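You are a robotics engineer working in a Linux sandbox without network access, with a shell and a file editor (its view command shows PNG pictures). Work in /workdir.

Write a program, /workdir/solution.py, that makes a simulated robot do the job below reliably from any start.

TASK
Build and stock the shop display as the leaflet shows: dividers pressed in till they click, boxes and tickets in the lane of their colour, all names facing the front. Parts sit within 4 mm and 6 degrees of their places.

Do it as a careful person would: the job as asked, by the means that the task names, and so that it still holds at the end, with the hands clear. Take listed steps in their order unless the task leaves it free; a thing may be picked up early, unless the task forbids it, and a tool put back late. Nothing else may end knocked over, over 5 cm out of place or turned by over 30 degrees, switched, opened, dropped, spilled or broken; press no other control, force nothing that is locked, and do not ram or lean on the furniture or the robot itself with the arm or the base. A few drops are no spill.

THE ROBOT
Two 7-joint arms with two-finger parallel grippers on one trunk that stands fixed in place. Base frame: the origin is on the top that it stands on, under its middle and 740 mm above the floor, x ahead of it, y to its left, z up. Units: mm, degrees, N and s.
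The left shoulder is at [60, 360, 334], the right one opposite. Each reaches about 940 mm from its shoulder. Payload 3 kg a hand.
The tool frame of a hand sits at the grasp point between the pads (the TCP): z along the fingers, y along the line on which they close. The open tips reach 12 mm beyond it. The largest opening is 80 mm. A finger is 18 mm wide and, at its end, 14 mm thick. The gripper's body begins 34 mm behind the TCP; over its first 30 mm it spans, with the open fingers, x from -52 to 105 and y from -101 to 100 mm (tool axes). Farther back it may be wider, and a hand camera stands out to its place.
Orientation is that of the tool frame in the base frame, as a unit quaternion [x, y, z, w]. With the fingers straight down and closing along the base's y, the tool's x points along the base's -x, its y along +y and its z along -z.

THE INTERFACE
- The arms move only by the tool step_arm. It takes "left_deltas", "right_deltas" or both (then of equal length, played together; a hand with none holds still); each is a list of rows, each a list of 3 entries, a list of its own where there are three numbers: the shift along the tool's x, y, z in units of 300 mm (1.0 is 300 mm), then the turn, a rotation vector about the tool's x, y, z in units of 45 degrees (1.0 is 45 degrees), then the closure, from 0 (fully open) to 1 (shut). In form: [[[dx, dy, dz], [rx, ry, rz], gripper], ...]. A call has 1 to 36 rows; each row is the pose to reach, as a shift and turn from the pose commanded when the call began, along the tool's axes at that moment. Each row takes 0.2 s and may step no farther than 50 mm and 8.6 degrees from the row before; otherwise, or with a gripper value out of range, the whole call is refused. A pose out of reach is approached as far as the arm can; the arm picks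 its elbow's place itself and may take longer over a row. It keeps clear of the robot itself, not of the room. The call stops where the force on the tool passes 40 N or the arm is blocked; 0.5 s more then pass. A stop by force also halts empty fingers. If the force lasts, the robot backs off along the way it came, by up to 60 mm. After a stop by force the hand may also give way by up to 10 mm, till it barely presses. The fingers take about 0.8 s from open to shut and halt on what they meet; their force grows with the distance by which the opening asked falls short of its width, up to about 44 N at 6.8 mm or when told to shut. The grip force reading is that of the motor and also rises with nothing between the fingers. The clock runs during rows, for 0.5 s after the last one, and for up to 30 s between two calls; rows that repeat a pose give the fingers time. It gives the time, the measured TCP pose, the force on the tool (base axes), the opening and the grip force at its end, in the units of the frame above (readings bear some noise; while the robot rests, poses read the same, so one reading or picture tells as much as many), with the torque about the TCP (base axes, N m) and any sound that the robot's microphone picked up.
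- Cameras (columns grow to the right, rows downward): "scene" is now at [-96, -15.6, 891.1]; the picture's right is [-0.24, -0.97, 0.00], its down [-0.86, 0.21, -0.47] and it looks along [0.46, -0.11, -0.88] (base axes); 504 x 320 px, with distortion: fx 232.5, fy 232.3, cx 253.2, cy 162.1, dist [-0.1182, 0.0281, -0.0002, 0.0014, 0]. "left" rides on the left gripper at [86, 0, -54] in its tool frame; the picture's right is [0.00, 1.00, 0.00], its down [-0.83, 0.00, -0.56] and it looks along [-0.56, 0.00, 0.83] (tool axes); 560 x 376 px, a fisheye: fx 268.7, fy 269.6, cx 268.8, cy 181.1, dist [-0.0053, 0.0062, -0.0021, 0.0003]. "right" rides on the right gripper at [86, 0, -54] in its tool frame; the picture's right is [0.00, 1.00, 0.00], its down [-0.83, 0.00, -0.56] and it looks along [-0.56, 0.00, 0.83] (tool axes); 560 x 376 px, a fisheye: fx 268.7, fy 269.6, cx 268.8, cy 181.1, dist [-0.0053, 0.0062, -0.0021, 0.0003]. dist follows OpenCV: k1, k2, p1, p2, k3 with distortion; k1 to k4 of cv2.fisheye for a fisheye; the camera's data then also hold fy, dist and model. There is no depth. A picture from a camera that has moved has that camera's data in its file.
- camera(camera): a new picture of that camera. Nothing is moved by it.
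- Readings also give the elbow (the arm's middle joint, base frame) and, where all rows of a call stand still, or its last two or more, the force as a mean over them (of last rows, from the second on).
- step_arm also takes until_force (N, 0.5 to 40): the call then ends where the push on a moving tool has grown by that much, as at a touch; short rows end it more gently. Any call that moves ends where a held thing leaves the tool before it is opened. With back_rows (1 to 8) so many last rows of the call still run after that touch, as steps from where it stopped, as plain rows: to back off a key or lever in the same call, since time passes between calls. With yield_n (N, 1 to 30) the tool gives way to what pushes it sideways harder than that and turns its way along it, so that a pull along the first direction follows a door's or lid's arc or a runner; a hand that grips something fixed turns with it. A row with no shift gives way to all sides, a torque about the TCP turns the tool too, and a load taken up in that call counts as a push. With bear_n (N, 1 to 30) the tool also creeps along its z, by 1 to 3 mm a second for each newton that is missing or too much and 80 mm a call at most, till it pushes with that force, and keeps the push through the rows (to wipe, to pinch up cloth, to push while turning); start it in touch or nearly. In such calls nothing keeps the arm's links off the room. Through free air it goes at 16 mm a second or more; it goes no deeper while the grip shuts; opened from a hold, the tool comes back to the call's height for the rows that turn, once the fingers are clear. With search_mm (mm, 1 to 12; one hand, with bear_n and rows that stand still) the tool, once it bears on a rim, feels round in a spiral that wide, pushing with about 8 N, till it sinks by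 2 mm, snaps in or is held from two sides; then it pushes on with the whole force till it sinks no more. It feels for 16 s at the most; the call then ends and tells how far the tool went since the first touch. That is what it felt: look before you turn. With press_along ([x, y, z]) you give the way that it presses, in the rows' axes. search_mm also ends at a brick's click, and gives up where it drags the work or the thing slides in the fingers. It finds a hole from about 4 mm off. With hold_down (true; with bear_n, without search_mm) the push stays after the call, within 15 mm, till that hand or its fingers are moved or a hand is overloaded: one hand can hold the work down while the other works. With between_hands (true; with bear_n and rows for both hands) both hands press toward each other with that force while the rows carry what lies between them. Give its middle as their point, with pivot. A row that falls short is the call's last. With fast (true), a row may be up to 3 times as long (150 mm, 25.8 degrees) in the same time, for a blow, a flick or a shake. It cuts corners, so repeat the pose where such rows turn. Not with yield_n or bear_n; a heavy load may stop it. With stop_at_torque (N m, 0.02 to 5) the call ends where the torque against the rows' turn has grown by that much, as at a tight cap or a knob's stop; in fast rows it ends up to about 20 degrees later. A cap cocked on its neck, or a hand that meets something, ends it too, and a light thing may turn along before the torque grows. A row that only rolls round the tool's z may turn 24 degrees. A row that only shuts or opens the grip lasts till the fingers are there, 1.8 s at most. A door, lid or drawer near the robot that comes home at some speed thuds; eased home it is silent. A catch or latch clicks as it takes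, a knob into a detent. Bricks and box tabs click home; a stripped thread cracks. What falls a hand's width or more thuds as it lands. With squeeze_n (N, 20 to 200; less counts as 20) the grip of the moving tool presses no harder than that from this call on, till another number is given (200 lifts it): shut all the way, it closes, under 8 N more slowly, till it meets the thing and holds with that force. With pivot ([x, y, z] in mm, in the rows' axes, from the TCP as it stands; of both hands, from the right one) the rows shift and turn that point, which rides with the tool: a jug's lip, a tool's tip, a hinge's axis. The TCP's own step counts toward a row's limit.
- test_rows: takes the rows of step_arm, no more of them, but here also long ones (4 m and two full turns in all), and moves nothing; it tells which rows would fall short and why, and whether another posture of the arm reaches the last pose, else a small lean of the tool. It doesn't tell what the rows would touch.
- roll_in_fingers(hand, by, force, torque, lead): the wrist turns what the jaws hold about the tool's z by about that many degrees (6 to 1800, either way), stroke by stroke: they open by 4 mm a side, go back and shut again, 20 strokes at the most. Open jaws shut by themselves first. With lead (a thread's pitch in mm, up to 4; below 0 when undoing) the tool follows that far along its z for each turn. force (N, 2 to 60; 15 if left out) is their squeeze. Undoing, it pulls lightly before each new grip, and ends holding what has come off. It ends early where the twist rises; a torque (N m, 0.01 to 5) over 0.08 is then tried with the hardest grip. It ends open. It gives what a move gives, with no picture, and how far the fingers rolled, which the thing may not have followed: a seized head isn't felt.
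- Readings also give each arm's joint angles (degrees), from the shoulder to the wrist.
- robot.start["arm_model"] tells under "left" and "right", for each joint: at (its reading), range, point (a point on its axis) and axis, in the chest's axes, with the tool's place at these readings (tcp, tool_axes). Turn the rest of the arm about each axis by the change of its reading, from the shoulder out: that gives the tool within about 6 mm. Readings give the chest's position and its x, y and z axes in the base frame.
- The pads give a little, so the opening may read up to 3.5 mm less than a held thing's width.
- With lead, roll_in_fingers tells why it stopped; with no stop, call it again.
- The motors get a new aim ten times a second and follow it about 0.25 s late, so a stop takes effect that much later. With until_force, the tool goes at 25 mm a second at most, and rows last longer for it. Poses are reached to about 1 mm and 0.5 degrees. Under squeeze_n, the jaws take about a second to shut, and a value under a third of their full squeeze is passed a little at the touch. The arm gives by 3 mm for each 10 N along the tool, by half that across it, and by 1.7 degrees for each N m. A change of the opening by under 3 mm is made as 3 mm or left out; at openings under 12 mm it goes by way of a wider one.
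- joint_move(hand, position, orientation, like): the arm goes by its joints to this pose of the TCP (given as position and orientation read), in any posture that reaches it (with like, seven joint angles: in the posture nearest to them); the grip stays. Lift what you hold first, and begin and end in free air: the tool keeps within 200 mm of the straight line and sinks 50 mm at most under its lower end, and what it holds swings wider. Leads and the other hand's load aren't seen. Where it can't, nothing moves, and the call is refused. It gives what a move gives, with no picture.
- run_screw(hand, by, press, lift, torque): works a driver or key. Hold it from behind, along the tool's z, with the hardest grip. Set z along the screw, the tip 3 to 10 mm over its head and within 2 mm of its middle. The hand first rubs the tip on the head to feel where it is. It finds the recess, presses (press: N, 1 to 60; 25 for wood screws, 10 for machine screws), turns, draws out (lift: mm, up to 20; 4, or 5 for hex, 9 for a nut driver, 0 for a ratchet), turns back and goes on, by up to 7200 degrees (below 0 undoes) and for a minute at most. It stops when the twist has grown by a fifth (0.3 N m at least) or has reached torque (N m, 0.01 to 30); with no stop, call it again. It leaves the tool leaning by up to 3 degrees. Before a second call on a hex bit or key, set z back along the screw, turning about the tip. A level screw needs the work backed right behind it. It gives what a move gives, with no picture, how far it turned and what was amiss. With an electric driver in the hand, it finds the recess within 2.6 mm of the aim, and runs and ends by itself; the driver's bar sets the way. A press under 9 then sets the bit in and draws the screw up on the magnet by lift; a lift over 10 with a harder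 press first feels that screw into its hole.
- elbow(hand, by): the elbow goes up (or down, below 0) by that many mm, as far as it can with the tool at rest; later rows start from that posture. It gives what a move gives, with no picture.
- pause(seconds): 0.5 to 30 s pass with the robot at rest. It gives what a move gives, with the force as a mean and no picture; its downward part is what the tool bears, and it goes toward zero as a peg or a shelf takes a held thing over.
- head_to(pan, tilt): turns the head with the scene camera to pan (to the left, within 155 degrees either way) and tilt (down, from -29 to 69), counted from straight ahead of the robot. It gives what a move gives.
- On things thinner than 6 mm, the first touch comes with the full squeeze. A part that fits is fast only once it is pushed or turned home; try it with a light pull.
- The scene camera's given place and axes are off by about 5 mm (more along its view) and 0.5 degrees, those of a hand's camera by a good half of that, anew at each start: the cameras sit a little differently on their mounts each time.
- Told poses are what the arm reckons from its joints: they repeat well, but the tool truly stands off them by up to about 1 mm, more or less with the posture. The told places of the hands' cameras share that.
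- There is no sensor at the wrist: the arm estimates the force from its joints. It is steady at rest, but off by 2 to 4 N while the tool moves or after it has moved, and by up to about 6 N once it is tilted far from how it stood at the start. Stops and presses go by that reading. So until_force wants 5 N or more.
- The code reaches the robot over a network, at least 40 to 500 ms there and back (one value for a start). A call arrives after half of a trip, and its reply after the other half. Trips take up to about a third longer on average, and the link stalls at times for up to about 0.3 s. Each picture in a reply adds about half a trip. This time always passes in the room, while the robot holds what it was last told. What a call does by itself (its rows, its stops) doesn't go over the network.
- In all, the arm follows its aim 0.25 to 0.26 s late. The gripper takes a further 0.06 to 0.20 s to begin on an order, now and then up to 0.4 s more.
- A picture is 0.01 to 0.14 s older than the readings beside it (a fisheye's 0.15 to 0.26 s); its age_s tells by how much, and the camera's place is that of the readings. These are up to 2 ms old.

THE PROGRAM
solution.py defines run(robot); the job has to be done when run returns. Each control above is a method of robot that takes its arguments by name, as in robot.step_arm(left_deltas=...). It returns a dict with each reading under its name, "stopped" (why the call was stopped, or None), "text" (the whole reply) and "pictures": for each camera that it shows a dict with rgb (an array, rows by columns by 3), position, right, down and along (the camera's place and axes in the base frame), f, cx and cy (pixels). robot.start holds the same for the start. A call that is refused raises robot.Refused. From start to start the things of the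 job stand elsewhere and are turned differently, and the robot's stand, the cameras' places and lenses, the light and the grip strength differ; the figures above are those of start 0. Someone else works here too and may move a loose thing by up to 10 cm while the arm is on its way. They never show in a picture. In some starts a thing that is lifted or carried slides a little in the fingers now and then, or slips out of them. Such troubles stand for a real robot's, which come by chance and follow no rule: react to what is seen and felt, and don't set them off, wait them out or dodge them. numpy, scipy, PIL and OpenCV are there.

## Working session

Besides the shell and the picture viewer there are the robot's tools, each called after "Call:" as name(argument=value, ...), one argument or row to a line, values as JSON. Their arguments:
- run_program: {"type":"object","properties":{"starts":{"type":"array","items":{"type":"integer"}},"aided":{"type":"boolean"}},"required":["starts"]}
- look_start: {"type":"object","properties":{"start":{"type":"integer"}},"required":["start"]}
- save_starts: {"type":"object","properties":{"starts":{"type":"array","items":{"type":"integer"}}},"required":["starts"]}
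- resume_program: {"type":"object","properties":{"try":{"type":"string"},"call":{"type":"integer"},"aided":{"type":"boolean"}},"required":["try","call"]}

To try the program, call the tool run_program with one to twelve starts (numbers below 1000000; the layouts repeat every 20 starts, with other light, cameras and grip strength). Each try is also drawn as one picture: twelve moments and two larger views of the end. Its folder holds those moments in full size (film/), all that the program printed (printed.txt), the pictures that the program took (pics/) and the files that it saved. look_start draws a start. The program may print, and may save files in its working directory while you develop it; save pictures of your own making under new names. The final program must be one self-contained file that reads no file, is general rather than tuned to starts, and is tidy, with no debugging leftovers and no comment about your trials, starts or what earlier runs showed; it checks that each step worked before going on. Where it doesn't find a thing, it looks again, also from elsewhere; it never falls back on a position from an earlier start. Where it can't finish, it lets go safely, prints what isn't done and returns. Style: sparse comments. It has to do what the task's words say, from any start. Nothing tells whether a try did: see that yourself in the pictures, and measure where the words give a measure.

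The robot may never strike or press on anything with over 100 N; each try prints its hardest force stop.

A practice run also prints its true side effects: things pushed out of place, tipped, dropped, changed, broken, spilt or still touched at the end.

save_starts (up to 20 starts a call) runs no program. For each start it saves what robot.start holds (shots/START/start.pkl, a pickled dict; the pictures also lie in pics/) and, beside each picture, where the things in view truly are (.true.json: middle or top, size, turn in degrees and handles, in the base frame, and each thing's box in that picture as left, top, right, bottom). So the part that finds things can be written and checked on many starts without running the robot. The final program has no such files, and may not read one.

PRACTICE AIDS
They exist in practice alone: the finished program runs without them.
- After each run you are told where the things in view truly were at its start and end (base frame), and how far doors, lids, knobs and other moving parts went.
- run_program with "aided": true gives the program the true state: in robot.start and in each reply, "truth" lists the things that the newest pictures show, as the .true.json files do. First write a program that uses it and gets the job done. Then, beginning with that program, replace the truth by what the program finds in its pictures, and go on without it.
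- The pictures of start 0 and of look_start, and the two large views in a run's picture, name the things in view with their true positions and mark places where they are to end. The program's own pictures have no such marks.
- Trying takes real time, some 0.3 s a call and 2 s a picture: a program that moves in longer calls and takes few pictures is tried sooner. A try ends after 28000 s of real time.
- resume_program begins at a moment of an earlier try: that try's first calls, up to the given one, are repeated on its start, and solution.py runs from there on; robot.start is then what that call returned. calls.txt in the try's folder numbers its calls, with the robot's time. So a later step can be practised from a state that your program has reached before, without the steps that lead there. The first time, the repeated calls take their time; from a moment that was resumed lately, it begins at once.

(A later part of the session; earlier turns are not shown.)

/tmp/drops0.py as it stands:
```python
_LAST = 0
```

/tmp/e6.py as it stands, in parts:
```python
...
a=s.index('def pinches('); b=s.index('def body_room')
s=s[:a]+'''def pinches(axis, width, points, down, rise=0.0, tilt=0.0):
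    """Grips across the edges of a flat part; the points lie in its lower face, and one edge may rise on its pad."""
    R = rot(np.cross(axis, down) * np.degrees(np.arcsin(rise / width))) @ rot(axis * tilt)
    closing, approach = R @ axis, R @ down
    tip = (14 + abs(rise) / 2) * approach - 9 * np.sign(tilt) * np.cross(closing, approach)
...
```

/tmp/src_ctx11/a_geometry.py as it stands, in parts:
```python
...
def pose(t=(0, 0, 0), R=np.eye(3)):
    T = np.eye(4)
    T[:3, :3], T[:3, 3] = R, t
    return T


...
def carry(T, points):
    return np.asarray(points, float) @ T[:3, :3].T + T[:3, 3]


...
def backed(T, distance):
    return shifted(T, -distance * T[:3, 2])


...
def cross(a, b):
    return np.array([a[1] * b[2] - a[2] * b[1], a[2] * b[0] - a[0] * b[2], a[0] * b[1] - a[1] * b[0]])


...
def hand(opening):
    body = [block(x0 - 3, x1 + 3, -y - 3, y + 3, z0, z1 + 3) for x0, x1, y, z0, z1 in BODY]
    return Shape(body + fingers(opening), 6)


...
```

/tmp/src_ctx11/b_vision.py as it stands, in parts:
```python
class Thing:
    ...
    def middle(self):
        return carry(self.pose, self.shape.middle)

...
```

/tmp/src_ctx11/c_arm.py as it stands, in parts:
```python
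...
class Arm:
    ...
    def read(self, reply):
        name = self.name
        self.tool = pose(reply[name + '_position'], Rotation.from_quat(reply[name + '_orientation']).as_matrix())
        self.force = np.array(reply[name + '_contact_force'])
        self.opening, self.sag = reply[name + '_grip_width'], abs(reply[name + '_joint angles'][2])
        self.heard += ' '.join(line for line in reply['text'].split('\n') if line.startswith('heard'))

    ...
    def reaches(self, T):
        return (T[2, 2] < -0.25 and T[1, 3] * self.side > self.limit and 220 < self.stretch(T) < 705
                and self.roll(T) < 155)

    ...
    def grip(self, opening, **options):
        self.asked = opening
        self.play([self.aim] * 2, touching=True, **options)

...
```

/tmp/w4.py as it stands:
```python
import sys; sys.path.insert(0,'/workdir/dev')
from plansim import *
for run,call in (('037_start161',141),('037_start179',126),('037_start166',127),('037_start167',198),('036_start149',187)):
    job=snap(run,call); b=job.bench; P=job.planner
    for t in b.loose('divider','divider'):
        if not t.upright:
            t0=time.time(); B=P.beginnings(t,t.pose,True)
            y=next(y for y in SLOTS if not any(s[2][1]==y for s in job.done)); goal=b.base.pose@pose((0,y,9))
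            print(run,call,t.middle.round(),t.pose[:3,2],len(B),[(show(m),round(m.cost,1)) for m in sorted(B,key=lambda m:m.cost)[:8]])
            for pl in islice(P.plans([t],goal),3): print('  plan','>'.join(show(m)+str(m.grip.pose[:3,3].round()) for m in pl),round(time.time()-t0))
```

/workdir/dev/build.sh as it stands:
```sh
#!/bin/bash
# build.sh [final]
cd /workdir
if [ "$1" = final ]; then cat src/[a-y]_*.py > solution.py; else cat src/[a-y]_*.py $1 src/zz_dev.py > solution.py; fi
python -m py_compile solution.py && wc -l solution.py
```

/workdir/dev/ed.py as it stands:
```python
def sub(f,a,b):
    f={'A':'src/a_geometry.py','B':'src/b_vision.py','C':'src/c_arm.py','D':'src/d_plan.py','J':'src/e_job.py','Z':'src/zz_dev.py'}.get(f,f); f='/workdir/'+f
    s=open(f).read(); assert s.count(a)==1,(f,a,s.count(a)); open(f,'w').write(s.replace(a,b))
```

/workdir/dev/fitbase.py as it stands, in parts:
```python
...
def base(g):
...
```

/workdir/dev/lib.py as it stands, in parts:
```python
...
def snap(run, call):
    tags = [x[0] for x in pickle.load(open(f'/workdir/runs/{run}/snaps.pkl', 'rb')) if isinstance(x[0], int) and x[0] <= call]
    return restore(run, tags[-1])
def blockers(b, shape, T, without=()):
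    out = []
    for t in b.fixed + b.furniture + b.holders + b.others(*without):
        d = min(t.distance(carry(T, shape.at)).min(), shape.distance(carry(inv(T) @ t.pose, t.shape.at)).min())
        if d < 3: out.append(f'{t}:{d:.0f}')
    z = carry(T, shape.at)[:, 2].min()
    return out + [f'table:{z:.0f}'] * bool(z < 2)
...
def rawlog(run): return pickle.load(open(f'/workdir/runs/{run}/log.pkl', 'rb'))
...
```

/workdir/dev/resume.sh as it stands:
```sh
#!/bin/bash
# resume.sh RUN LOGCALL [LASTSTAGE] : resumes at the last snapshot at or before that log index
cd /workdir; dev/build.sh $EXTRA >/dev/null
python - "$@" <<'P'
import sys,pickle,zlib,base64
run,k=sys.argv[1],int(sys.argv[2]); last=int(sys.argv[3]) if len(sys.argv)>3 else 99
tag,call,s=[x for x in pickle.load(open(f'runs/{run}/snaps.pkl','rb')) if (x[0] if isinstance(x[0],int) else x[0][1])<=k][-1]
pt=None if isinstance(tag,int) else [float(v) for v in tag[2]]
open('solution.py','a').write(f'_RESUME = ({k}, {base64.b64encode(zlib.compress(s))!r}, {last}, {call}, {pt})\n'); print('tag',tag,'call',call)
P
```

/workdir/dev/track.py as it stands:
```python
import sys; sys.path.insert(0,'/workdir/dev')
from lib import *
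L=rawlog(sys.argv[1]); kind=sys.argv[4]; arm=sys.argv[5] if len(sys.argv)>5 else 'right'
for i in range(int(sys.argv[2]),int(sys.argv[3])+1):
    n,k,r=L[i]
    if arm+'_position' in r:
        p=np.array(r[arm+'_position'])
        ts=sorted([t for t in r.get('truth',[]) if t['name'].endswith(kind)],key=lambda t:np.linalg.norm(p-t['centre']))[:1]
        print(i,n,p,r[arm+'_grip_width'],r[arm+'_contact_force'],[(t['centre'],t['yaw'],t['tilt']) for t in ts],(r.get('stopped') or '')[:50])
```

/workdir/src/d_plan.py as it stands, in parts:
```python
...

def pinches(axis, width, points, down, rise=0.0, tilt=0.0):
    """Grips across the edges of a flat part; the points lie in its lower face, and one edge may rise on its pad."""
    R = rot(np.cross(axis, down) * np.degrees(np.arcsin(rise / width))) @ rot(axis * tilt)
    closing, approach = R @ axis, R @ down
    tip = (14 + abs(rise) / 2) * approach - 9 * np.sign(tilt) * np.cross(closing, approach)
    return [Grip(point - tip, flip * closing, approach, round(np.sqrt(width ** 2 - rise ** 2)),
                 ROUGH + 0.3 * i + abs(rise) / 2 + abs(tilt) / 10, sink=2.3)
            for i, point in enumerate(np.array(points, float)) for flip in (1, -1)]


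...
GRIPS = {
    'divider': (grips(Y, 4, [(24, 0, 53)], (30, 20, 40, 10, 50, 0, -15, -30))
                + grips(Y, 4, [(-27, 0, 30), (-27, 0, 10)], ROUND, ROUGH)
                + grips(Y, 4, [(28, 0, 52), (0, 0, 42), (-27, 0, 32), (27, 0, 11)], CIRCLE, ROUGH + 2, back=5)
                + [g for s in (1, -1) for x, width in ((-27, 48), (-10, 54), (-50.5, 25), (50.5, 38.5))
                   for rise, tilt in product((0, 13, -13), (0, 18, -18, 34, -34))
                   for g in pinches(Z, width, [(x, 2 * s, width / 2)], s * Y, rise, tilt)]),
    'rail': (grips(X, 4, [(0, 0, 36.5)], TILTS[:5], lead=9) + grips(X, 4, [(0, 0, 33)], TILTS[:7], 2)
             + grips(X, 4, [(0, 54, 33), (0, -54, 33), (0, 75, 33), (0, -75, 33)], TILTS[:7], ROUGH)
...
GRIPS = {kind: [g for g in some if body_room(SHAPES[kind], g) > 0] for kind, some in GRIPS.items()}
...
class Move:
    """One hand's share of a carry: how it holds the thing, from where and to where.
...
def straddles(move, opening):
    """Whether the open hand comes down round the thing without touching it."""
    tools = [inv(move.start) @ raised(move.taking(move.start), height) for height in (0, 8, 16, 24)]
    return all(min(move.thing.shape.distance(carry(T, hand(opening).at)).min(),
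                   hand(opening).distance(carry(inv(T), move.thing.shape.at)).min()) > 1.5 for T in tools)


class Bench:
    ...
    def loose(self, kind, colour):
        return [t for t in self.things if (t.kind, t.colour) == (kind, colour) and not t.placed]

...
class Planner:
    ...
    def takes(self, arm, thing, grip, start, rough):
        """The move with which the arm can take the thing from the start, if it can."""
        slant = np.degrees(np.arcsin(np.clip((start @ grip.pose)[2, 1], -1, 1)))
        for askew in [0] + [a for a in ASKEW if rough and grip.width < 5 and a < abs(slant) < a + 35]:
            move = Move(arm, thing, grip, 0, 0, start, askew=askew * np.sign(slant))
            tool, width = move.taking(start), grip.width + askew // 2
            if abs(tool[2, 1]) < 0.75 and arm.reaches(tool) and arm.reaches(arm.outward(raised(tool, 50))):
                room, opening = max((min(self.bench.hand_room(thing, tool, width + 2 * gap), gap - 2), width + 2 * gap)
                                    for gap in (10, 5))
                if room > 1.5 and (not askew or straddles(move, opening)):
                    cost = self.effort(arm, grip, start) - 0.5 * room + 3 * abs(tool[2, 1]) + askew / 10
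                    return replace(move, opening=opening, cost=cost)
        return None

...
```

```bash
cd /workdir && cat > /tmp/e1.py <<'E'
import sys; sys.path.insert(0,'/workdir/dev')
from ed import sub
f='C' if 'def pinches' in open('/workdir/src/c_arm.py').read() else 'D'
sub(f,'''                + [g for s in (1, -1) for x, width in ((-27, 48), (-10, 54), (-50.5, 25), (50.5, 38.5))
                   for rise, tilt in product((0, 13, -13), (0, 18, -18, 34, -34))
                   for g in pinches(Z, width, [(x, 2 * s, width / 2)], s * Y, rise, tilt)]),
''','''                + [g for s, rise, tilt in product((1, -1), (0, 13, -13), (0, 18, -18, 34, -34))
                   for x, width in (((-27, 45), (-10, 51), (-46, 25), (46, 38.5)) if tilt else
                                    ((-27, 48), (-10, 54), (-52, 25), (52, 38.5)))
                   for g in pinches(Z, width, [(x, 2 * s, width / 2)], s * Y, rise, tilt)]),
''')
sub('D','''                if room > 1.5 and (not askew or straddles(move, opening)):
''','''                if room > 1.5 and (not (askew or grip.sink) or straddles(move, opening)):
''')
E
python /tmp/e1.py && python /tmp/w4.py; cat dev/lying.py | head -30; grep -n "import\|def " dev/plansim.py
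```

```text
037_start161 141 [ 242. -282.   28.] [-0.01 -0.87  0.49] 2 [('r-34P49', np.float64(7.9)), ('r+34P49', np.float64(7.9))]
  plan r-34P49[-6. 19. 31.]>l+90[-27.   0.  30.]>r-20[24.  0. 53.] 6
  plan r-34P49[-6. 19. 31.]>l+90[-27.   0.  30.]>r-20[24.  0. 53.] 6
  plan r-34P49[-6. 19. 31.]>l+90[-27.   0.  30.]>r-30[24.  0. 53.] 6
037_start179 126 [ 260. -262.   24.] [ 0.   -0.92  0.38] 1 [('r+34P43', np.float64(6.5))]
  plan SWEEPr[-9. 50.][ 4. -2. 78.] 70
  plan SWEEPr[-9. 50.][ 4. -2. 78.] 70
  plan SWEEPr[-5. 26.][ 4. -2. 78.] 70
037_start166 127 [ 293. -324.   27.] [-0.   -0.87  0.49] 4 [('r+0P36', np.float64(3.6)), ('r+18P49', np.float64(5.4)), ('r-18P49', np.float64(7.1)), ('r+34P49', np.float64(8.1))]
  plan r+0P36[52. 17. 26.]>l+112[-27.   0.  10.]>r+0[24.  0. 53.] 6
  plan r+0P36[52. 17. 26.]>l+112[-27.   0.  10.]>r+0[24.  0. 53.] 6
  plan r+0P36[52. 17. 26.]>l+112[-27.   0.  10.]>r-10[24.  0. 53.] 6
037_start167 198 [ 256. -428.   25.] [ 0.   -0.9   0.43] 5 [('r+10A45', np.float64(5.6)), ('r+20A45', np.float64(5.8)), ('r+34P43', np.float64(6.1)), ('r+0A36', np.float64(9.0)), ('r+22A45', np.float64(9.2))]
  plan r+22A45[30.  0. 57.]>r+20[24.  0. 53.] 1
  plan r+22A45[30.  0. 57.]>r+30[24.  0. 53.] 1
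  plan r+10A45[24.  0. 53.]>l-68[-27.   0.  30.]>r+0[24.  0. 53.] 5
036_start149 187 [ 302. -235.   28.] [-0.    0.83  0.56] 21 [('r+30A-36', np.float64(3.4)), ('r+0P36', np.float64(3.6)), ('r+20A-36', np.float64(3.9)), ('r+10A-26', np.float64(4.0)), ('r-10A26', np.float64(4.0)), ('r+0A26', np.float64(4.3)), ('r+0A-26', np.float64(4.4)), ('r+15A26', np.float64(4.7))]
  plan r+30A-36[24.  0. 53.]>r+20[24.  0. 53.] 3
  plan r+20A-36[24.  0. 53.]>r+20[24.  0. 53.] 3
  plan r+30A-36[24.  0. 53.]>r-20[24.  0. 53.] 3
import sys; sys.path.insert(0,'/workdir/dev')
from plansim import *
def case(seed,kind):
    rng=np.random.default_rng(seed)
    st=int(rng.choice([0,1,6,7,8,15,16,19])); job=world(st); b=job.bench
    n=int(rng.choice([i for i,s in enumerate(STEPS) if s[0]==kind]))
    def near(k,c,g): return min([t for t in b.things if (t.kind,t.colour)==(k,c) and not t.placed],key=lambda t:np.linalg.norm(t.middle-g[:3,3]))
    for k,c,p in STEPS[:n]:
        g=b.base.pose@pose(p); t=near(k,c,g); t.pose=g; t.placed=True
    k,c,p=STEPS[n]; goal=b.base.pose@pose(p); t=near(k,c,goal)
    m=t.middle
    for _ in range(300):
        S={'box':[Y*90,-Y*90,Y*90,-Y*90,X*90,-X*90,X*180],'ticket':[Y*90,-Y*90],'divider':[X*90,-X*90],'rail':[Y*90,Y*-109.3],'panel':[Y*90,-Y*90]}[k]; s=S[rng.integers(len(S))]
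        R=rot(Z*(rng.uniform(0,360) if k not in('rail','panel') else rng.normal()*20))@rot(s); T=pose(np.r_[m[:2]+rng.normal(size=2)*40,0],R)@pose(-t.shape.middle)
        T=shifted(T,Z*(BOARD-t.at(T).heights[0]))
        rel=t.at(T).middle-b.base.pose[:3,3]
        if b.room(t.shape,shifted(T,Z*2),[t])>2.5 and abs(rel[0])<135 and abs(rel[1])<395: break
    t.pose=T
    return st,job,t,goal,s
if __name__=='__main__':
  for seed in range(int(sys.argv[2]),int(sys.argv[3])):
    st,job,t,goal,s=case(seed,sys.argv[1]); P=job.planner; b=job.bench
    t0=time.time(); pre=''
    if t.kind=='divider':
        for o,(k,c,p) in zip([o for o in b.things if o.kind=='divider' and o is not t and not o.placed],STEPS[3::-1]): b.things.remove(o)
    pl=next(P.plans([t],goal),None)
    if pl and pl[0].thing is not t:
        m=pl[0]; pre=f'slide{(m.target-m.start)[1,3]:+.0f}'; m.thing.pose=m.target; pl=next(P.plans([t],goal),None)
    print(seed,st,s,(t.middle-b.base.pose[:3,3]).round(),round(heading(t.pose)),pre,len(P.beginnings(t,t.pose,True)),'>'.join(m.thing.kind[0]+show(m)+(f'@{m.target[2,3]:.0f}' if m.handed else '') for m in pl) if pl else 'NONE',round(time.time()-t0),flush=True)
1:import sys,json; sys.path.insert(0,'/workdir/dev')
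2:from lib import *
3:def show(m):
14:def world(st):
```

```bash
cd /workdir && cat > /tmp/w6.py <<'E'
import sys; sys.path.insert(0,'/workdir/dev')
from plansim import *
for run,call in (('037_start179',126),('037_start161',141)):
    job=snap(run,call); b=job.bench; P=job.planner
    print([(str(t),t.middle.round()) for t in b.things if t.kind in('divider','panel','rail')],b.base.middle)
    for t in b.loose('divider','divider'):
        if not t.upright:
          for n,g in enumerate(GRIPS['divider']):
            tool=t.pose@g.pose
            if g.sink and tool[2,2]<-.5 and abs(tool[2,1])<.5:
                r=''.join(a.name[0] for a in job.arms if a.reaches(tool))
                if r: print(n,g.pose[:3,3].round(),'w',g.width,'appr',tool[:3,2].round(2),'cam',tool[:3,0].round(1),r,blockers(b,hand(g.width+10),tool,[t]),straddles(Move(None,t,g,0,0,t.pose),g.width+10))
E
python /tmp/w6.py
```

```text
[('panel', array([ 411., -360.,   86.])), ('divider', array([ 234., -444.,   42.])), ('divider', array([303.,  -9.,  51.])), ('divider', array([ 234., -387.,   42.])), ('rail', array([ 340., -360.,   26.])), ('divider', array([ 260., -262.,   24.]))] [303.31 -90.24  34.02]
214 [52. 12. 19.] w 38 appr [-0.01 -0.38 -0.92] cam [ 1.  0. -0.] r ['board:-4', 'base:-12'] True
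215 [52. 12. 19.] w 38 appr [-0.01 -0.38 -0.92] cam [-1. -0.  0.] r ['board:-4', 'base:-12'] True
224 [-31.  14.  22.] w 45 appr [-0.32 -0.37 -0.88] cam [ 0.9 -0.1 -0.3] r ['board:-3', 'base:-3'] True
225 [-31.  14.  22.] w 45 appr [-0.32 -0.37 -0.88] cam [-0.9  0.1  0.3] r ['board:-3', 'base:-3'] True
226 [-14.  14.  26.] w 51 appr [-0.32 -0.37 -0.88] cam [ 0.9 -0.1 -0.3] r ['board:-3', 'base:-8'] True
227 [-14.  14.  26.] w 51 appr [-0.32 -0.37 -0.88] cam [-0.9  0.1  0.3] r ['board:-3', 'base:-8'] True
228 [-50.  14.  12.] w 25 appr [-0.32 -0.37 -0.88] cam [ 0.9 -0.1 -0.3] r ['board:-3', 'base:-1'] True
229 [-50.  14.  12.] w 25 appr [-0.32 -0.37 -0.88] cam [-0.9  0.1  0.3] r ['board:-3', 'base:-1'] True
230 [42. 14. 19.] w 38 appr [-0.32 -0.37 -0.88] cam [ 0.9 -0.1 -0.3] r ['board:-4', 'base:-14'] False
231 [42. 14. 19.] w 38 appr [-0.32 -0.37 -0.88] cam [-0.9  0.1  0.3] r ['board:-4', 'base:-14'] False
239 [-27.  15.  22.] w 45 appr [-0.57 -0.32 -0.76] cam [ 0.8 -0.2 -0.5] r ['board:-3', 'base:-14', 'rail:-3'] True
240 [-27.  15.  22.] w 45 appr [-0.57 -0.32 -0.76] cam [-0.8  0.2  0.5] r ['board:-3', 'base:-14'] True
241 [-10.  15.  26.] w 51 appr [-0.57 -0.32 -0.76] cam [ 0.8 -0.2 -0.5] r ['board:-3', 'base:-18', 'rail:-1'] True
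242 [-10.  15.  26.] w 51 appr [-0.57 -0.32 -0.76] cam [-0.8  0.2  0.5] r ['board:-3', 'base:-18'] True
243 [-46.  15.  12.] w 25 appr [-0.57 -0.32 -0.76] cam [-0.8  0.2  0.5] r ['board:-4', 'base:-6'] True
244 [46. 15. 19.] w 38 appr [-0.57 -0.32 -0.76] cam [ 0.8 -0.2 -0.5] r ['board:-4', 'base:-11', 'panel:-0'] True
245 [46. 15. 19.] w 38 appr [-0.57 -0.32 -0.76] cam [-0.8  0.2  0.5] r ['board:-3', 'base:-11'] True
268 [44. 19. 27.] w 36 appr [-0.32 -0.05 -0.95] cam [ 0.9 -0.  -0.3] r ['base:3', 'panel:1'] False
269 [44. 19. 27.] w 36 appr [-0.32 -0.05 -0.95] cam [-0.9  0.   0.3] r ['base:3'] False
278 [-23.  19.  29.] w 43 appr [-0.57 -0.09 -0.82] cam [ 0.8 -0.1 -0.6] r ['rail:-2'] True
279 [-23.  19.  29.] w 43 appr [-0.57 -0.09 -0.82] cam [-0.8  0.1  0.6] r [] True
280 [-6. 19. 31.] w 49 appr [-0.57 -0.11 -0.82] cam [ 0.8 -0.1 -0.6] r ['base:-4', 'rail:-3'] True
281 [-6. 19. 31.] w 49 appr [-0.57 -0.11 -0.82] cam [-0.8  0.1  0.6] r ['base:-4'] True
282 [-42.  17.  24.] w 21 appr [-0.57  0.12 -0.81] cam [-0.8 -0.1  0.6] r ['divider holder:-0'] False
283 [50. 19. 27.] w 36 appr [-0.57 -0.04 -0.82] cam [ 0.8 -0.  -0.6] r ['base:-4', 'panel:-23'] False
284 [50. 19. 27.] w 36 appr [-0.57 -0.04 -0.82] cam [-0.8  0.   0.6] r ['base:-4', 'panel:-23'] False
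[('panel', array([ 410., -261.,   84.])), ('divider', array([303.,  91.,  51.])), ('divider', array([ 233., -343.,   42.])), ('divider', array([303.,  37.,  51.])), ('rail', array([ 324., -369.,   26.])), ('divider', array([ 242., -282.,   28.]))] [302.92   9.96  33.91]
214 [52. 12. 19.] w 38 appr [-0.01 -0.49 -0.87] cam [ 1. -0. -0.] r ['board:-4', 'divider holder:2', 'rail:-2'] True
215 [52. 12. 19.] w 38 appr [-0.01 -0.49 -0.87] cam [-1.  0.  0.] r ['board:-4', 'divider holder:2', 'rail:-2'] True
224 [-31.  14.  22.] w 45 appr [-0.32 -0.47 -0.83] cam [ 0.9 -0.2 -0.3] r ['board:-4', 'divider holder:-5', 'divider holder:-7'] True
225 [-31.  14.  22.] w 45 appr [-0.32 -0.47 -0.83] cam [-0.9  0.2  0.3] r ['board:-4', 'divider holder:-5', 'divider holder:-7'] True
226 [-14.  14.  26.] w 51 appr [-0.32 -0.47 -0.83] cam [ 0.9 -0.2 -0.3] r ['board:-4', 'divider holder:-9'] True
227 [-14.  14.  26.] w 51 appr [-0.32 -0.47 -0.83] cam [-0.9  0.2  0.3] r ['board:-4', 'divider holder:-9'] True
228 [-50.  14.  12.] w 25 appr [-0.32 -0.47 -0.83] cam [ 0.9 -0.2 -0.3] r ['board:-4', 'divider holder:-11', 'divider holder:-5', 'divider holder:3', 'table:-1'] True
229 [-50.  14.  12.] w 25 appr [-0.32 -0.47 -0.83] cam [-0.9  0.2  0.3] r ['board:-4', 'divider holder:-11', 'divider holder:-5', 'divider holder:3', 'table:-1'] True
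230 [42. 14. 19.] w 38 appr [-0.32 -0.47 -0.83] cam [ 0.9 -0.2 -0.3] r ['board:-4', 'divider holder:2', 'divider holder:0', 'panel:-2'] False
231 [42. 14. 19.] w 38 appr [-0.32 -0.47 -0.83] cam [-0.9  0.2  0.3] r ['board:-4', 'divider holder:2', 'divider holder:0'] False
239 [-27.  15.  22.] w 45 appr [-0.57 -0.41 -0.72] cam [ 0.8 -0.3 -0.5] r ['board:-4', 'divider holder:-11', 'divider holder:-6', 'rail:-2', 'table:-3'] True
240 [-27.  15.  22.] w 45 appr [-0.57 -0.41 -0.72] cam [-0.8  0.3  0.5] r ['board:-4', 'divider holder:-11', 'divider holder:-6', 'table:-3'] True
241 [-10.  15.  26.] w 51 appr [-0.57 -0.41 -0.72] cam [ 0.8 -0.3 -0.5] r ['board:-4', 'divider holder:-14', 'divider holder:3', 'table:-2'] True
242 [-10.  15.  26.] w 51 appr [-0.57 -0.41 -0.72] cam [-0.8  0.3  0.5] r ['board:-4', 'divider holder:-14', 'divider holder:3', 'rail:2', 'table:-2'] True
243 [-46.  15.  12.] w 25 appr [-0.57 -0.41 -0.72] cam [-0.8  0.3  0.5] r ['board:-4', 'divider holder:-8', 'divider holder:-7', 'divider holder:2', 'table:-8'] True
244 [46. 15. 19.] w 38 appr [-0.57 -0.41 -0.72] cam [ 0.8 -0.3 -0.5] r ['board:-4', 'divider holder:3', 'panel:-36', 'rail:2', 'table:-5'] True
245 [46. 15. 19.] w 38 appr [-0.57 -0.41 -0.72] cam [-0.8  0.3  0.5] r ['board:-4', 'divider holder:3', 'panel:-36', 'rail:2', 'table:-5'] True
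268 [44. 19. 27.] w 36 appr [-0.31 -0.16 -0.94] cam [ 0.9 -0.1 -0.3] r ['panel:-2'] False
269 [44. 19. 27.] w 36 appr [-0.31 -0.16 -0.94] cam [-0.9  0.1  0.3] r [] False
278 [-23.  19.  29.] w 43 appr [-0.56 -0.18 -0.81] cam [ 0.8 -0.1 -0.5] r ['divider holder:2', 'divider:1', 'rail:-1'] True
279 [-23.  19.  29.] w 43 appr [-0.56 -0.18 -0.81] cam [-0.8  0.1  0.5] r ['divider holder:2', 'divider:1'] True
280 [-6. 19. 31.] w 49 appr [-0.56 -0.21 -0.8 ] cam [ 0.8 -0.2 -0.5] r [] True
281 [-6. 19. 31.] w 49 appr [-0.56 -0.21 -0.8 ] cam [-0.8  0.2  0.5] r [] True
283 [50. 19. 27.] w 36 appr [-0.56 -0.14 -0.81] cam [ 0.8 -0.1 -0.6] r ['panel:-27', 'rail:-0'] False
284 [50. 19. 27.] w 36 appr [-0.56 -0.14 -0.81] cam [-0.8  0.1  0.6] r ['panel:-27', 'rail:-0'] False
```

```bash
cd /workdir && EXTRA=/tmp/drops0.py dev/resume.sh 037_start161 141 0
```

```text
tag 130 call 130
```

Call:
resume_program(
  try="037_start161",
  call=130,
  aided=true,
)

```text
start 161: the program ran to its end; ended at 757 s after 286 calls; force stops 7, the hardest at 52 N; side effects: none; picture: runs/039_start161/film.png
truly, at the start (base frame, mm): front rail middle [324.0, -368.0, 26.0], turned 103.0 degrees; back panel middle [410.0, -260.0, 85.0], turned -90.0 degrees; teal floss box middle [288.0, 350.0, 45.0], turned -84.0 degrees; teal floss box middle [388.0, 180.0, 45.0], turned -100.0 degrees; teal price ticket middle [203.0, 270.0, 28.0], turned -90.0 degrees; orange plaster box middle [288.0, 265.0, 45.0], turned -20.0 degrees; orange plaster box middle [388.0, 350.0, 45.0], turned -90.0 degrees; orange price ticket middle [203.0, 190.0, 28.0], turned -90.0 degrees; purple cotton bud box middle [288.0, 180.0, 45.0], turned -98.0 degrees; purple cotton bud box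 middle [388.0, 265.0, 45.0], turned -76.0 degrees; purple price ticket middle [203.0, 350.0, 28.0], turned -90.0 degrees; lane divider middle [233.0, -175.0, 42.0], turned -90.0 degrees; lane divider middle [233.0, -231.0, 42.0], turned -90.0 degrees; lane divider middle [233.0, -287.0, 42.0], turned -90.0 degrees; lane divider middle [233.0, -343.0, 42.0], turned -90.0 degrees; display leaflet middle [570.0, 303.0, 133.0], turned -91.0 degrees
truly, at the end (base frame, mm): front rail middle [324.0, -366.0, 26.0], turned 103.0 degrees; back panel middle [408.0, -258.0, 85.0], turned -90.0 degrees; teal floss box middle [288.0, 352.0, 45.0], turned -84.0 degrees; teal floss box middle [388.0, 182.0, 45.0], turned -100.0 degrees; teal price ticket middle [203.0, 273.0, 28.0], turned -90.0 degrees; orange plaster box middle [288.0, 267.0, 45.0], turned -20.0 degrees; orange plaster box middle [388.0, 352.0, 45.0], turned -90.0 degrees; orange price ticket middle [203.0, 193.0, 28.0], turned -90.0 degrees; purple cotton bud box middle [288.0, 182.0, 45.0], turned -98.0 degrees; purple cotton bud box middle [388.0, 267.0, 45.0], turned -76.0 degrees; purple price ticket middle [203.0, 353.0, 28.0], turned -90.0 degrees; lane divider middle [303.0, 94.0, 51.0], turned -90.0 degrees; lane divider middle [303.0, 40.0, 51.0], turned -90.0 degrees; lane divider middle [248.0, -267.0, 22.0], turned -90.0 degrees; lane divider middle [303.0, -68.0, 51.0], turned -90.0 degrees
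Trouble with the divider: the fingers missed the divider.
Trouble with the divider: stopped in row 1 (right hand): the force on the tool passed its limit at 51 N (the readings are from after the stop).
Trouble with the divider: stopped in row 1 (right hand): the force on the tool passed its limit at 52 N (the readings are from after the stop).
Trouble with the divider: stopped in row 1 (right hand): the force on the tool passed its limit at 51 N (the readings are from after the stop).
Trouble with the divider: stopped in row 1 (right hand): the force on the tool passed its limit at 47 N (the readings are from after the stop).
Trouble with the divider: stopped in row 1 (right hand): the force on the tool passed its limit at 48 N (the readings are from after the stop).
Trouble with the divider: stopped in row 1 (right hand): the force on the tool passed its limit at 51 N (the readings are from after the stop).
Stopped: too many attempts with the divider failed. Not done: divider, rail, purple box, orange box, teal box, purple box, orange box, teal box, panel, orange ticket, teal ticket, purple ticket.
```

```bash
cd /workdir; cut -c1-250 runs/039_start161/notes.txt | head -44; python dev/track.py 039_start161 40 75 divider
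```

```text
[0] STEP ('divider', 'divider', (0, -27.0, 9)) 1
[10] front divider 0.8018217351381873 0.7118034525544875 0.885117403170264 [-2.23  0.07  0.19] <err [ 0.1 -0.6  0.9] yaw -1 tilt 59>
[24] plan [('divider', 'right', [-6.0, 19.0, 31.0], 49, [417.0, 3.0, 207.0]), ('divider', 'left', [-27.0, 0.0, 30.0], 4, [390.0, 223.0, 145.0]), ('divider', 'right', [24.0, 0.0, 53.0], 4, [303.0, -17.0, 18.0])] 24
[27] pick divider right [-6.   19.3  31.11] 0.0 [ 51.  25. 165.] moved [-0.68 -0.15 -0.61] [ 0.59 -0.15 -0.09] 0.93 173 <err [-0.6 -0.7  0.3] yaw -1 tilt 59>
[30] grasp divider right 49 0.0 [1.6 1.1 3.9] <err [ -3.6 -11.7   5.3] yaw -3 tilt 70>
[31] TROUBLE the fingers missed the divider
[45] WIDE [25.9, -478.1, 637.0] [48.5, -31.5, -39.7, 165.4, -21.1, 52.7, -148.7]
[46] stock [('panel', array([ 410., -261.,   84.]), 0, 0.79, 0.5), ('divider', array([ 233., -343.,   42.]), 0, 0.86, 0.7), ('rail', array([ 324., -369.,   26.]), -167, 0.88, 0.39), ('divider', array([ 245., -270.,   22.]), -2, 0.8, 0.72)]
[46] STEP ('divider', 'divider', (0, -81.0, 9)) 1
[56] front divider 0.7222804329352097 0.772938799822885 0.9048783257912686 [-0.92 -0.17 -0.04] <err [ 0.2 -0.5  0.4] yaw -1 tilt 69>
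[58] plan [('divider', 'right', [24.0, 0.0, 53.0], 4, [302.0, -71.0, 18.0])] 4
[61] pick divider right [24.  0. 53.] -0.0 [-0. 30. -0.] moved [0.11 0.31 0.03] [-0.1  -0.    0.18] 0.76 131 <err [-0.3  0.3  0.5] yaw -0 tilt 0>
[64] grasp divider right 4 3.8 [0.  2.6 0.4] <err [-0.3  0.3  0.5] yaw -0 tilt 0>
[68] held divider <err [-0.3 -0.2  0.9] yaw -1 tilt 0>
[68] hold divider ([-0.4, 0.3, -0.5], [0.0, -1.0, 0.0], 0.89, 72) ([-0.4, 0.3, -0.5], [0.0, -1.0, 0.0], 0.89, 72)
[68] base [ 0.34  0.12 -0.09] [-0.01  0.08 -0.26] 0.88 311
[70] lower divider True 0.8 [ 1.1 -1.3  2.2] heard: snap
[73] confirm divider [0.19 0.63 0.11] [0.29 0.   0.12] 0.89 97 <err [-0.3  0.6  0. ] yaw -0 tilt 0> <err [-0.5 -0.  -0.1] yaw -0 tilt 0>
[73] STEP ('divider', 'divider', (0, -27.0, 9)) 2
[87] plan [('divider', 'right', [-6.0, 19.0, 31.0], 49, [405.0, -3.0, 150.0]), ('divider', 'left', [-27.0, 0.0, 30.0], 4, [399.0, 216.0, 243.0]), ('divider', 'right', [24.0, 0.0, 53.0], 4, [303.0, -17.0, 18.0])] 22
[90] pick divider right [-6.   19.3  31.11] 0.0 [ 52.   9. 170.] moved [-1.03  0.05 -0.64] [-0.79  0.06  0.03] 0.86 172 <err [-0.8 -0.5 -0.2] yaw -2 tilt 69>
[93] STOP stopped in row 1 (right hand): the force on the tool passed its limit at 51 N (the readings are from after the stop); the commanded pose is now the measured one
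[93] TROUBLE stopped in row 1 (right hand): the force on the tool passed its limit at 51 N (the readings are from after the stop)
[107] WIDE [36.8, -472.9, 640.1] [50.8, -29.8, -40.0, 170.1, -21.9, 46.6, -147.6]
[108] stock [('panel', array([ 410., -261.,   84.]), 0, 0.79, 0.5), ('rail', array([ 324., -369.,   26.]), -167, 0.88, 0.39), ('divider', array([ 244., -270.,   22.]), -2, 0.8, 0.77)]
[108] STEP ('divider', 'divider', (0, -27.0, 9)) 3
[122] plan [('divider', 'right', [-6.0, 19.0, 31.0], 49, [417.0, 3.0, 207.0]), ('divider', 'left', [-27.0, 0.0, 30.0], 4, [390.0, 219.0, 143.0]), ('divider', 'right', [24.0, 0.0, 53.0], 4, [303.0, -17.0, 18.0])] 20
[125] pick divider right [-6.   19.3  31.11] 0.0 [ 52.  10. 169.] moved [0.89 0.39 0.43] [ 0.04 -0.1   0.19] 0.88 173 <err [ 0.1 -0.1  0.2] yaw -1 tilt 69>
[128] STOP stopped in row 1 (right hand): the force on the tool passed its limit at 52 N (the readings are from after the stop); the commanded pose is now the measured one
[128] TROUBLE stopped in row 1 (right hand): the force on the tool passed its limit at 52 N (the readings are from after the stop)
[142] WIDE [36.0, -471.2, 639.9] [50.4, -29.7, -39.5, 170.2, -21.6, 46.4, -147.9]
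[143] stock [('panel', array([ 410., -261.,   84.]), 0, 0.79, 0.5), ('rail', array([ 324., -369.,   26.]), -167, 0.88, 0.39), ('divider', array([ 245., -270.,   22.]), -1, 0.8, 0.77)]
[143] STEP ('divider', 'divider', (0, -27.0, 9)) 4
[157] plan [('divider', 'right', [-6.0, 19.0, 31.0], 49, [405.0, -3.0, 150.0]), ('divider', 'left', [-27.0, 0.0, 30.0], 4, [399.0, 216.0, 243.0]), ('divider', 'right', [24.0, 0.0, 53.0], 4, [303.0, -17.0, 18.0])] 21
[160] pick divider right [-6.   19.3  31.11] 0.0 [ 52.  10. 170.] moved [0.09 0.11 0.04] [-0.08  0.04  0.07] 0.89 172 <err [-0.9 -1.   0.2] yaw -1 tilt 69>
[163] STOP stopped in row 1 (right hand): the force on the tool passed its limit at 51 N (the readings are from after the stop); the commanded pose is now the measured one
[163] TROUBLE stopped in row 1 (right hand): the force on the tool passed its limit at 51 N (the readings are from after the stop)
[165] STOP stopped in row 3 (right hand): the force on the tool passed its limit at 40 N (the readings are from after the stop); the commanded pose is now the measured one
[177] WIDE [36.0, -470.9, 640.1] [50.3, -29.6, -39.6, 170.2, -21.5, 46.3, -148.2]
[178] stock [('panel', array([ 410., -261.,   84.]), 0, 0.79, 0.5), ('rail', array([ 324., -369.,   26.]), -167, 0.88, 0.39), ('divider', array([ 245., -270.,   22.]), -1, 0.8, 0.77)]
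[178] STEP ('divider', 'divider', (0, -27.0, 9)) 5
[192] plan [('divider', 'right', [-23.0, 19.0, 29.0], 43, [405.0, -15.0, 153.0]), ('divider', 'left', [-27.0, 0.0, 30.0], 4, [406.0, 228.0, 254.0]), ('divider', 'right', [24.0, 0.0, 53.0], 4, [303.0, -17.0, 18.0])] 22
[195] pick divider right [-23.    19.09  28.86] 0.0 [ 53.   7. 170.] moved [ 0.79  0.42 -0.05] [ 0.03 -0.03 -0.14] 0.92 154 <err [-0.1 -0.5  0.2] yaw -1 tilt 69>
[198] STOP stopped in row 1 (right hand): the force on the tool passed its limit at 47 N (the readings are from after the stop); the commanded pose is now the measured one
40 joint_move [385.  -78.1 319.9] 69.3 [0.2, -0.7, 1.4] [([303.0, 37.0, 51.0], -90.0, 0)] 
42 step_arm [ 250.9 -256.   179.3] 69.3 [2.4, -0.5, 3.3] [([245.0, -270.0, 22.0], -90.0, 69)] 
45 step_arm [ 344.7 -284.8  191. ] 69.3 [-1.0, 0.3, -0.1] [([233.0, -343.0, 42.0], -90.0, 0)] 
48 step_arm [ 479.4 -263.9  320.2] 69.3 [0.4, -1.3, 1.6] [([245.0, -270.0, 22.0], -90.0, 69)] 
49 joint_move [ 470.2 -231.2  319.5] 69.3 [0.1, -1.5, -2.4] [([245.0, -270.0, 22.0], -90.0, 69)] 
51 step_arm [ 326.8 -265.8  162.1] 69.3 [1.0, 0.0, 1.6] [([245.0, -270.0, 22.0], -90.0, 69)] 
54 step_arm [ 290.1 -288.4  193.4] 69.3 [-0.8, 0.0, 2.6] [([233.0, -343.0, 42.0], -90.0, 0)] 
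55 step_arm [ 275.6 -297.3  179. ] 69.3 [1.0, 2.3, -0.2] [([233.0, -343.0, 42.0], -90.0, 0)] 
60 step_arm [ 256.1 -342.4  114. ] 23.8 [-0.4, 3.2, 2.9] [([233.0, -343.0, 42.0], -90.0, 0)] 
62 step_arm [ 256.3 -342.4   93. ] 23.8 [-0.5, -0.4, 0.5] [([233.0, -343.0, 42.0], -90.0, 0)] 
63 step_arm [ 256.9 -343.    61.9] 23.8 [0.5, 1.5, 0.7] [([233.0, -343.0, 42.0], -90.0, 0)] 
64 step_arm [ 256.9 -342.8   61.9] 3.8 [0.0, 2.6, 0.4] [([233.0, -343.0, 42.0], -90.0, 0)] 
65 step_arm [ 256.9 -343.    84.3] 3.8 [-0.5, 1.3, -0.5] [([233.0, -343.0, 64.0], -90.0, 1)] 
67 step_arm [327.  -71.4 120.2] 3.8 [1.8, 2.0, 0.3] [([303.0, -71.0, 100.0], -90.0, 0)] 
69 step_arm [326.8 -71.  120.1] 3.8 [2.1, 2.8, 0.5] [([303.0, -71.0, 100.0], -90.0, 1)] 
70 step_arm [327.2 -71.   71.3] 3.8 [1.1, -1.3, 2.2] [([303.0, -71.0, 51.0], -90.0, 0)] stopped in row 3 (right hand): the force on the to
71 step_arm [327.2 -71.   71.2] 14.0 [1.9, -1.0, 1.0] [([303.0, -71.0, 51.0], -90.0, 0)] 
72 step_arm [327.1 -71.3 126.8] 14.0 [0.0, 0.6, 1.2] [([303.0, -71.0, 51.0], -90.0, 0)] 
75 step_arm [398.1 -94.7 320.9] 14.0 [-0.6, -0.1, 1.0] [([303.0, -71.0, 51.0], -90.0, 0)] 
```

```bash
cd /workdir && cat dev/rests.py; python dev/rests.py 20 divider panel rail ticket 2>&1 | cut -c1-200 | head -70
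```

```text
import sys,glob,re,pickle,os
import numpy as np
for d in sorted(glob.glob('/workdir/runs/0*')):
    if d.split('/')[-1]<sys.argv[1] or not os.path.exists(d+'/notes.txt') or not os.path.exists(d+'/log.pkl'): continue
    N=open(d+'/notes.txt').read().split('\n'); L=None; last=None; emu=False
    for l in N:
        m=re.match(r'\[(\d+)\] grasp (.*?) (left|right)',l)
        if m: last=m.group(2); emu=False
        if 'DROPPED' in l: emu=True
        if last and 'TROUBLE' in l and ('left the tool' in l or 'slipped' in l):
            L=L or pickle.load(open(d+'/log.pkl','rb')); c=int(re.match(r'\[(\d+)',l).group(1))
            k=last.split()[-1]; col=last.split()[0]
            if len(sys.argv)>2 and k not in sys.argv[2:]: continue
            r0=L[0][2]
            if 'truth' not in r0: continue
            tk=[t for t in r0['truth'] if t['name']=='teal price ticket']
            b=np.array(tk[0]['centre'][:2])+(100,-260) if tk else np.zeros(2)
            s=set()
            for n,kk,r in L[c:c+14]:
                if n=='camera':
                    s={(tuple((np.array(t['centre'])-np.r_[b,0]).round().astype(int).tolist()),round(t['yaw']),t['tilt']) for t in r.get('truth',[]) if t['name'].endswith(k) and col in t['name'] and (t['tilt']>4 or k in('ticket','panel','rail'))} or s
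            print(d.split('/')[-1],c,'E' if emu else 'R',last,s)
```

```bash
cd /workdir && python dev/rests.py 020 divider panel rail ticket 2>&1 | cut -c1-200 | head -70
```

```text
027_start41 90 E divider {((-64, -190, 28), -90, 57)}
027_start42 74 E divider set()
027_start43 131 E divider {((-58, -305, 42), -90, 5)}
027_start46 131 E divider {((-64, -303, 27), -90, 59)}
027_start48 108 E divider set()
027_start48 479 E orange ticket {((-99, 180, 28), -90, 3)}
027_start56 74 E divider set()
027_start56 386 R orange ticket {((-100, 178, 28), -90, 0)}
027_start56 526 E teal ticket {((-66, 214, 11), -89, 90)}
030_start65 388 R panel {((105, -345, 85), -91, 5)}
030_start65 481 R teal ticket {((-101, 259, 28), -90, 0)}
033_start76 597 R purple ticket {((-96, 164, 23), -95, 90)}
033_start80 114 R divider set()
033_start80 1344 R divider {((-29, -148, 21), 77, 90)}
033_start80 3740 R teal ticket {((53, 244, 11), 38, 90)}
033_start83 418 R orange ticket {((-116, 133, 29), 179, 90)}
035_start121 93 E divider {((-59, -234, 27), -90, 60)}
035_start121 674 E teal ticket {((-65, 147, 11), -90, 90)}
035_start124 108 E divider {((-53, -199, 24), -90, 66)}
035_start126 96 E divider set()
035_start126 923 E purple ticket {((-100, 339, 28), 90, 0)}
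035_start128 71 E divider {((-58, -86, 58), -87, 21)}
035_start130 76 E divider {((-52, -150, 11), 164, 90)}
035_start130 489 E teal ticket {((-100, 201, 28), -90, 0)}
035_start135 76 E divider set()
036_start141 407 R panel {((106, -275, 85), -90, 5)}
036_start141 485 R orange ticket {((-100, 180, 28), -90, 0)}
036_start141 596 E teal ticket {((-100, 238, 28), -90, 0)}
036_start146 414 E orange ticket {((-95, 90, 11), -90, 90)}
036_start149 69 R divider set()
036_start149 144 R divider {((-50, -246, 28), -90, 56)}
036_start152 462 E teal ticket {((-100, 227, 29), 2, 90)}
036_start153 471 E orange ticket {((-62, 90, 26), -90, 28)}
036_start157 449 E teal ticket {((18, 260, 11), -90, 90)}
036_start158 459 E orange ticket {((-104, 120, 11), -90, 90)}
036_start159 544 R orange ticket {((-56, 166, 11), -143, 90)}
037_start160 76 E divider {((-61, -75, 27), -180, 84)}
037_start160 117 E divider {((-47, -49, 37), -180, 94)}
037_start161 116 E divider {((-61, -291, 27), -90, 59)}
037_start166 97 E divider {((-60, -234, 27), -90, 60)}
037_start166 139 E divider {((-61, -229, 24), -90, 71), ((-53, -260, 30), -97, 53)}
037_start167 113 E divider {((-44, -191, 42), -90, 11)}
037_start167 173 E divider {((-47, -287, 25), -90, 64)}
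037_start168 71 E divider {((-186, -53, 20), -88, 161)}
037_start168 288 E divider {((-189, -53, 20), -89, 161)}
037_start179 96 E divider {((-44, -172, 24), -90, 66)}
```

```bash
cd /workdir && cat > /tmp/t2.py <<'E'
import sys; sys.path.insert(0,'/workdir/dev')
from lib import *
L=rawlog('039_start161')
for i in (29,30,92,93,127,128):
    r=L[i][2]; T=pose(r['right_position'],Rotation.from_quat(r['right_orientation']).as_matrix()); o=r['right_grip_width']
    c=carry(T,[(x,s*o/2,12) for s in (1,-1) for x in (9,-9)])
    ts=sorted([t for t in r.get('truth',[]) if t['name'].endswith('divider')],key=lambda t:np.linalg.norm(T[:3,3]-t['centre']))[:1]
    print(i,o,c.round(1).tolist(),r['right_contact_force'],[(t['centre'],t['tilt']) for t in ts])
job=snap('039_start161',108); t=[t for t in job.bench.loose('divider','divider')][0]
print(carry(t.pose,[(-10,-2,0),(-10,2,0),(-10,-2,51),(-10,2,51)]),[h.pose[:3,3] for h in job.bench.holders if 'div' in h.kind])
E
python /tmp/t2.py
```

```text
29 68.6 [[235.1, -307.3, 36.4], [220.2, -304.3, 46.1], [235.8, -241.5, 17.0], [221.0, -238.5, 26.7]] [1.0, 0.8, 1.3] [([242.0, -281.0, 27.0], 59)]
30 0.0 [[235.7, -274.3, 26.9], [220.8, -271.3, 36.6], [235.7, -274.3, 26.9], [220.8, -271.3, 36.6]] [1.6, 1.1, 3.9] [([245.0, -270.0, 22.0], 70)]
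92 68.9 [[238.1, -297.6, 26.8], [223.2, -296.3, 36.8], [238.6, -229.2, 18.7], [223.8, -227.8, 28.8]] [-0.5, -0.8, 2.4] [([245.0, -270.0, 22.0], 69)]
93 32.5 [[238.0, -288.4, 26.6], [223.3, -286.8, 36.7], [238.5, -256.3, 21.9], [223.7, -254.6, 32.0]] [-0.1, -0.3, 0.8] [([245.0, -270.0, 22.0], 69)]
127 68.9 [[238.1, -297.3, 26.8], [223.3, -296.0, 36.8], [238.8, -228.8, 19.1], [223.9, -227.6, 29.1]] [1.1, 1.5, 1.4] [([245.0, -270.0, 22.0], 69)]
128 31.8 [[238.1, -287.2, 26.6], [223.3, -285.7, 36.7], [238.5, -255.7, 22.5], [223.6, -254.2, 32.6]] [-0.1, 2.8, 1.2] [([245.0, -269.0, 22.0], 69)]
[[ 234.34 -240.39    7.91]
 [ 234.38 -238.92   11.63]
 [ 234.05 -287.85   26.56]
 [ 234.09 -286.39   30.28]] [array([ 232.81, -173.47,    9.  ]), array([ 232.69, -342.92,    9.  ]), array([ 233.25, -230.49,    9.  ]), array([ 232.44, -286.86,    9.  ])]
```

```bash
cd /workdir && cat > /tmp/e1.py <<'E'
import sys; sys.path.insert(0,'/workdir/dev')
from ed import sub
f='C' if 'def pinches' in open('/workdir/src/c_arm.py').read() else 'D'
sub(f,'''    tip = (14 + abs(rise) / 2) * approach - 9 * np.sign(tilt) * np.cross(closing, approach)
''','''    tip = 14 * approach - abs(rise) / 2 * down - 9 * np.sign(tilt) * np.cross(closing, approach)
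''')
E
python /tmp/e1.py && python - <<'E'
import sys; sys.path.insert(0,'/workdir/dev')
from lib import *
for rise,tilt in ((0,0),(13,0),(-13,0),(13,18),(13,34),(-13,-34),(0,34)):
    g=pinches(Z,48,[(-27,2,24)],Y,rise,tilt)[0]
    print(rise,tilt,carry(backed(g.pose,-2.3),[(x,s*g.width/2,12) for s in (1,-1) for x in (9,-9)]).round(1).tolist())
E
python /tmp/w4.py
```

```text
0 0 [[-36.0, 2.3, 48.0], [-18.0, 2.3, 48.0], [-36.0, 2.3, 0.0], [-18.0, 2.3, 0.0]]
13 0 [[-36.0, 15.0, 46.1], [-18.0, 15.0, 46.1], [-36.0, 2.6, 1.8], [-18.0, 2.6, 1.8]]
-13 0 [[-36.0, 2.6, 46.2], [-18.0, 2.6, 46.2], [-36.0, 15.0, 1.9], [-18.0, 15.0, 1.9]]
13 18 [[-44.2, 9.6, 47.6], [-27.1, 15.0, 46.1], [-44.2, -2.8, 3.3], [-27.1, 2.5, 1.8]]
13 34 [[-42.1, 5.3, 48.8], [-27.2, 15.0, 46.1], [-42.1, -7.2, 4.5], [-27.2, 2.5, 1.8]]
-13 -34 [[-26.8, 2.5, 46.2], [-11.9, -7.2, 43.5], [-26.8, 15.0, 1.9], [-11.9, 5.3, -0.8]]
0 34 [[-42.1, -7.8, 48.0], [-27.2, 2.2, 48.0], [-42.1, -7.8, 0.0], [-27.2, 2.2, 0.0]]
037_start161 141 [ 242. -282.   28.] [-0.01 -0.87  0.49] 0 []
037_start179 126 [ 260. -262.   24.] [ 0.   -0.92  0.38] 0 []
  plan SWEEPr[-9. 50.][ 4. -2. 78.] 62
  plan SWEEPr[-9. 50.][ 4. -2. 78.] 62
  plan SWEEPr[-5. 26.][ 4. -2. 78.] 63
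037_start166 127 [ 293. -324.   27.] [-0.   -0.87  0.49] 0 []
  plan SWEEPr[-19. 109.][ 5. -8. 73.] 74
  plan SWEEPr[-9. 50.][ 5. -8. 73.] 77
  plan SWEEPr[ 20. -17.][-10.  13.  35.] 78
037_start167 198 [ 256. -428.   25.] [ 0.   -0.9   0.43] 4 [('r+10A45', np.float64(5.6)), ('r+20A45', np.float64(5.8)), ('r+0A36', np.float64(9.0)), ('r+22A45', np.float64(9.2))]
  plan r+22A45[30.  0. 57.]>r+20[24.  0. 53.] 1
  plan r+22A45[30.  0. 57.]>r+30[24.  0. 53.] 1
  plan r+10A45[24.  0. 53.]>l-68[-27.   0.  30.]>r+0[24.  0. 53.] 5
036_start149 187 [ 302. -235.   28.] [-0.    0.83  0.56] 18 [('r+30A-36', np.float64(3.4)), ('r+20A-36', np.float64(3.9)), ('r+10A-26', np.float64(4.0)), ('r-10A26', np.float64(4.0)), ('r+0A26', np.float64(4.3)), ('r+0A-26', np.float64(4.4)), ('r+15A26', np.float64(4.7)), ('r-15A-26', np.float64(5.3))]
  plan r+30A-36[24.  0. 53.]>r+20[24.  0. 53.] 3
  plan r+20A-36[24.  0. 53.]>r+20[24.  0. 53.] 3
  plan r+30A-36[24.  0. 53.]>r-20[24.  0. 53.] 3
```

```bash
cd /workdir && cat > /tmp/e1.py <<'E'
import sys; sys.path.insert(0,'/workdir/dev')
from ed import sub
f='C' if 'def pinches' in open('/workdir/src/c_arm.py').read() else 'D'
sub(f,'''    tip = 14 * approach - abs(rise) / 2 * down - 9 * np.sign(tilt) * np.cross(closing, approach)
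''','''    tip = 14 * approach - 0.33 * abs(rise) * down - 9 * np.sign(tilt) * np.cross(closing, approach)
''')
E
python /tmp/e1.py && python /tmp/w4.py
```

```text
037_start161 141 [ 242. -282.   28.] [-0.01 -0.87  0.49] 0 []
037_start179 126 [ 260. -262.   24.] [ 0.   -0.92  0.38] 0 []
  plan SWEEPr[-9. 50.][ 4. -2. 78.] 61
  plan SWEEPr[-9. 50.][ 4. -2. 78.] 61
  plan SWEEPr[-5. 26.][ 4. -2. 78.] 61
037_start166 127 [ 293. -324.   27.] [-0.   -0.87  0.49] 2 [('r+0P36', np.float64(6.8)), ('r+18P49', np.float64(7.6))]
  plan r+0P36[52.  7. 24.]>l+112[-27.   0.  10.]>r+0[24.  0. 53.] 6
  plan r+0P36[52.  7. 24.]>l+112[-27.   0.  10.]>r+0[24.  0. 53.] 6
  plan r+0P36[52.  7. 24.]>l+112[-27.   0.  10.]>r-10[24.  0. 53.] 6
037_start167 198 [ 256. -428.   25.] [ 0.   -0.9   0.43] 4 [('r+10A45', np.float64(5.6)), ('r+20A45', np.float64(5.8)), ('r+0A36', np.float64(9.0)), ('r+22A45', np.float64(9.2))]
  plan r+22A45[30.  0. 57.]>r+20[24.  0. 53.] 1
  plan r+22A45[30.  0. 57.]>r+30[24.  0. 53.] 1
  plan r+10A45[24.  0. 53.]>l-68[-27.   0.  30.]>r+0[24.  0. 53.] 5
036_start149 187 [ 302. -235.   28.] [-0.    0.83  0.56] 18 [('r+30A-36', np.float64(3.4)), ('r+20A-36', np.float64(3.9)), ('r+10A-26', np.float64(4.0)), ('r-10A26', np.float64(4.0)), ('r+0A26', np.float64(4.3)), ('r+0A-26', np.float64(4.4)), ('r+15A26', np.float64(4.7)), ('r-15A-26', np.float64(5.3))]
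  plan r+30A-36[24.  0. 53.]>r+20[24.  0. 53.] 3
  plan r+20A-36[24.  0. 53.]>r+20[24.  0. 53.] 3
  plan r+30A-36[24.  0. 53.]>r-20[24.  0. 53.] 3
```

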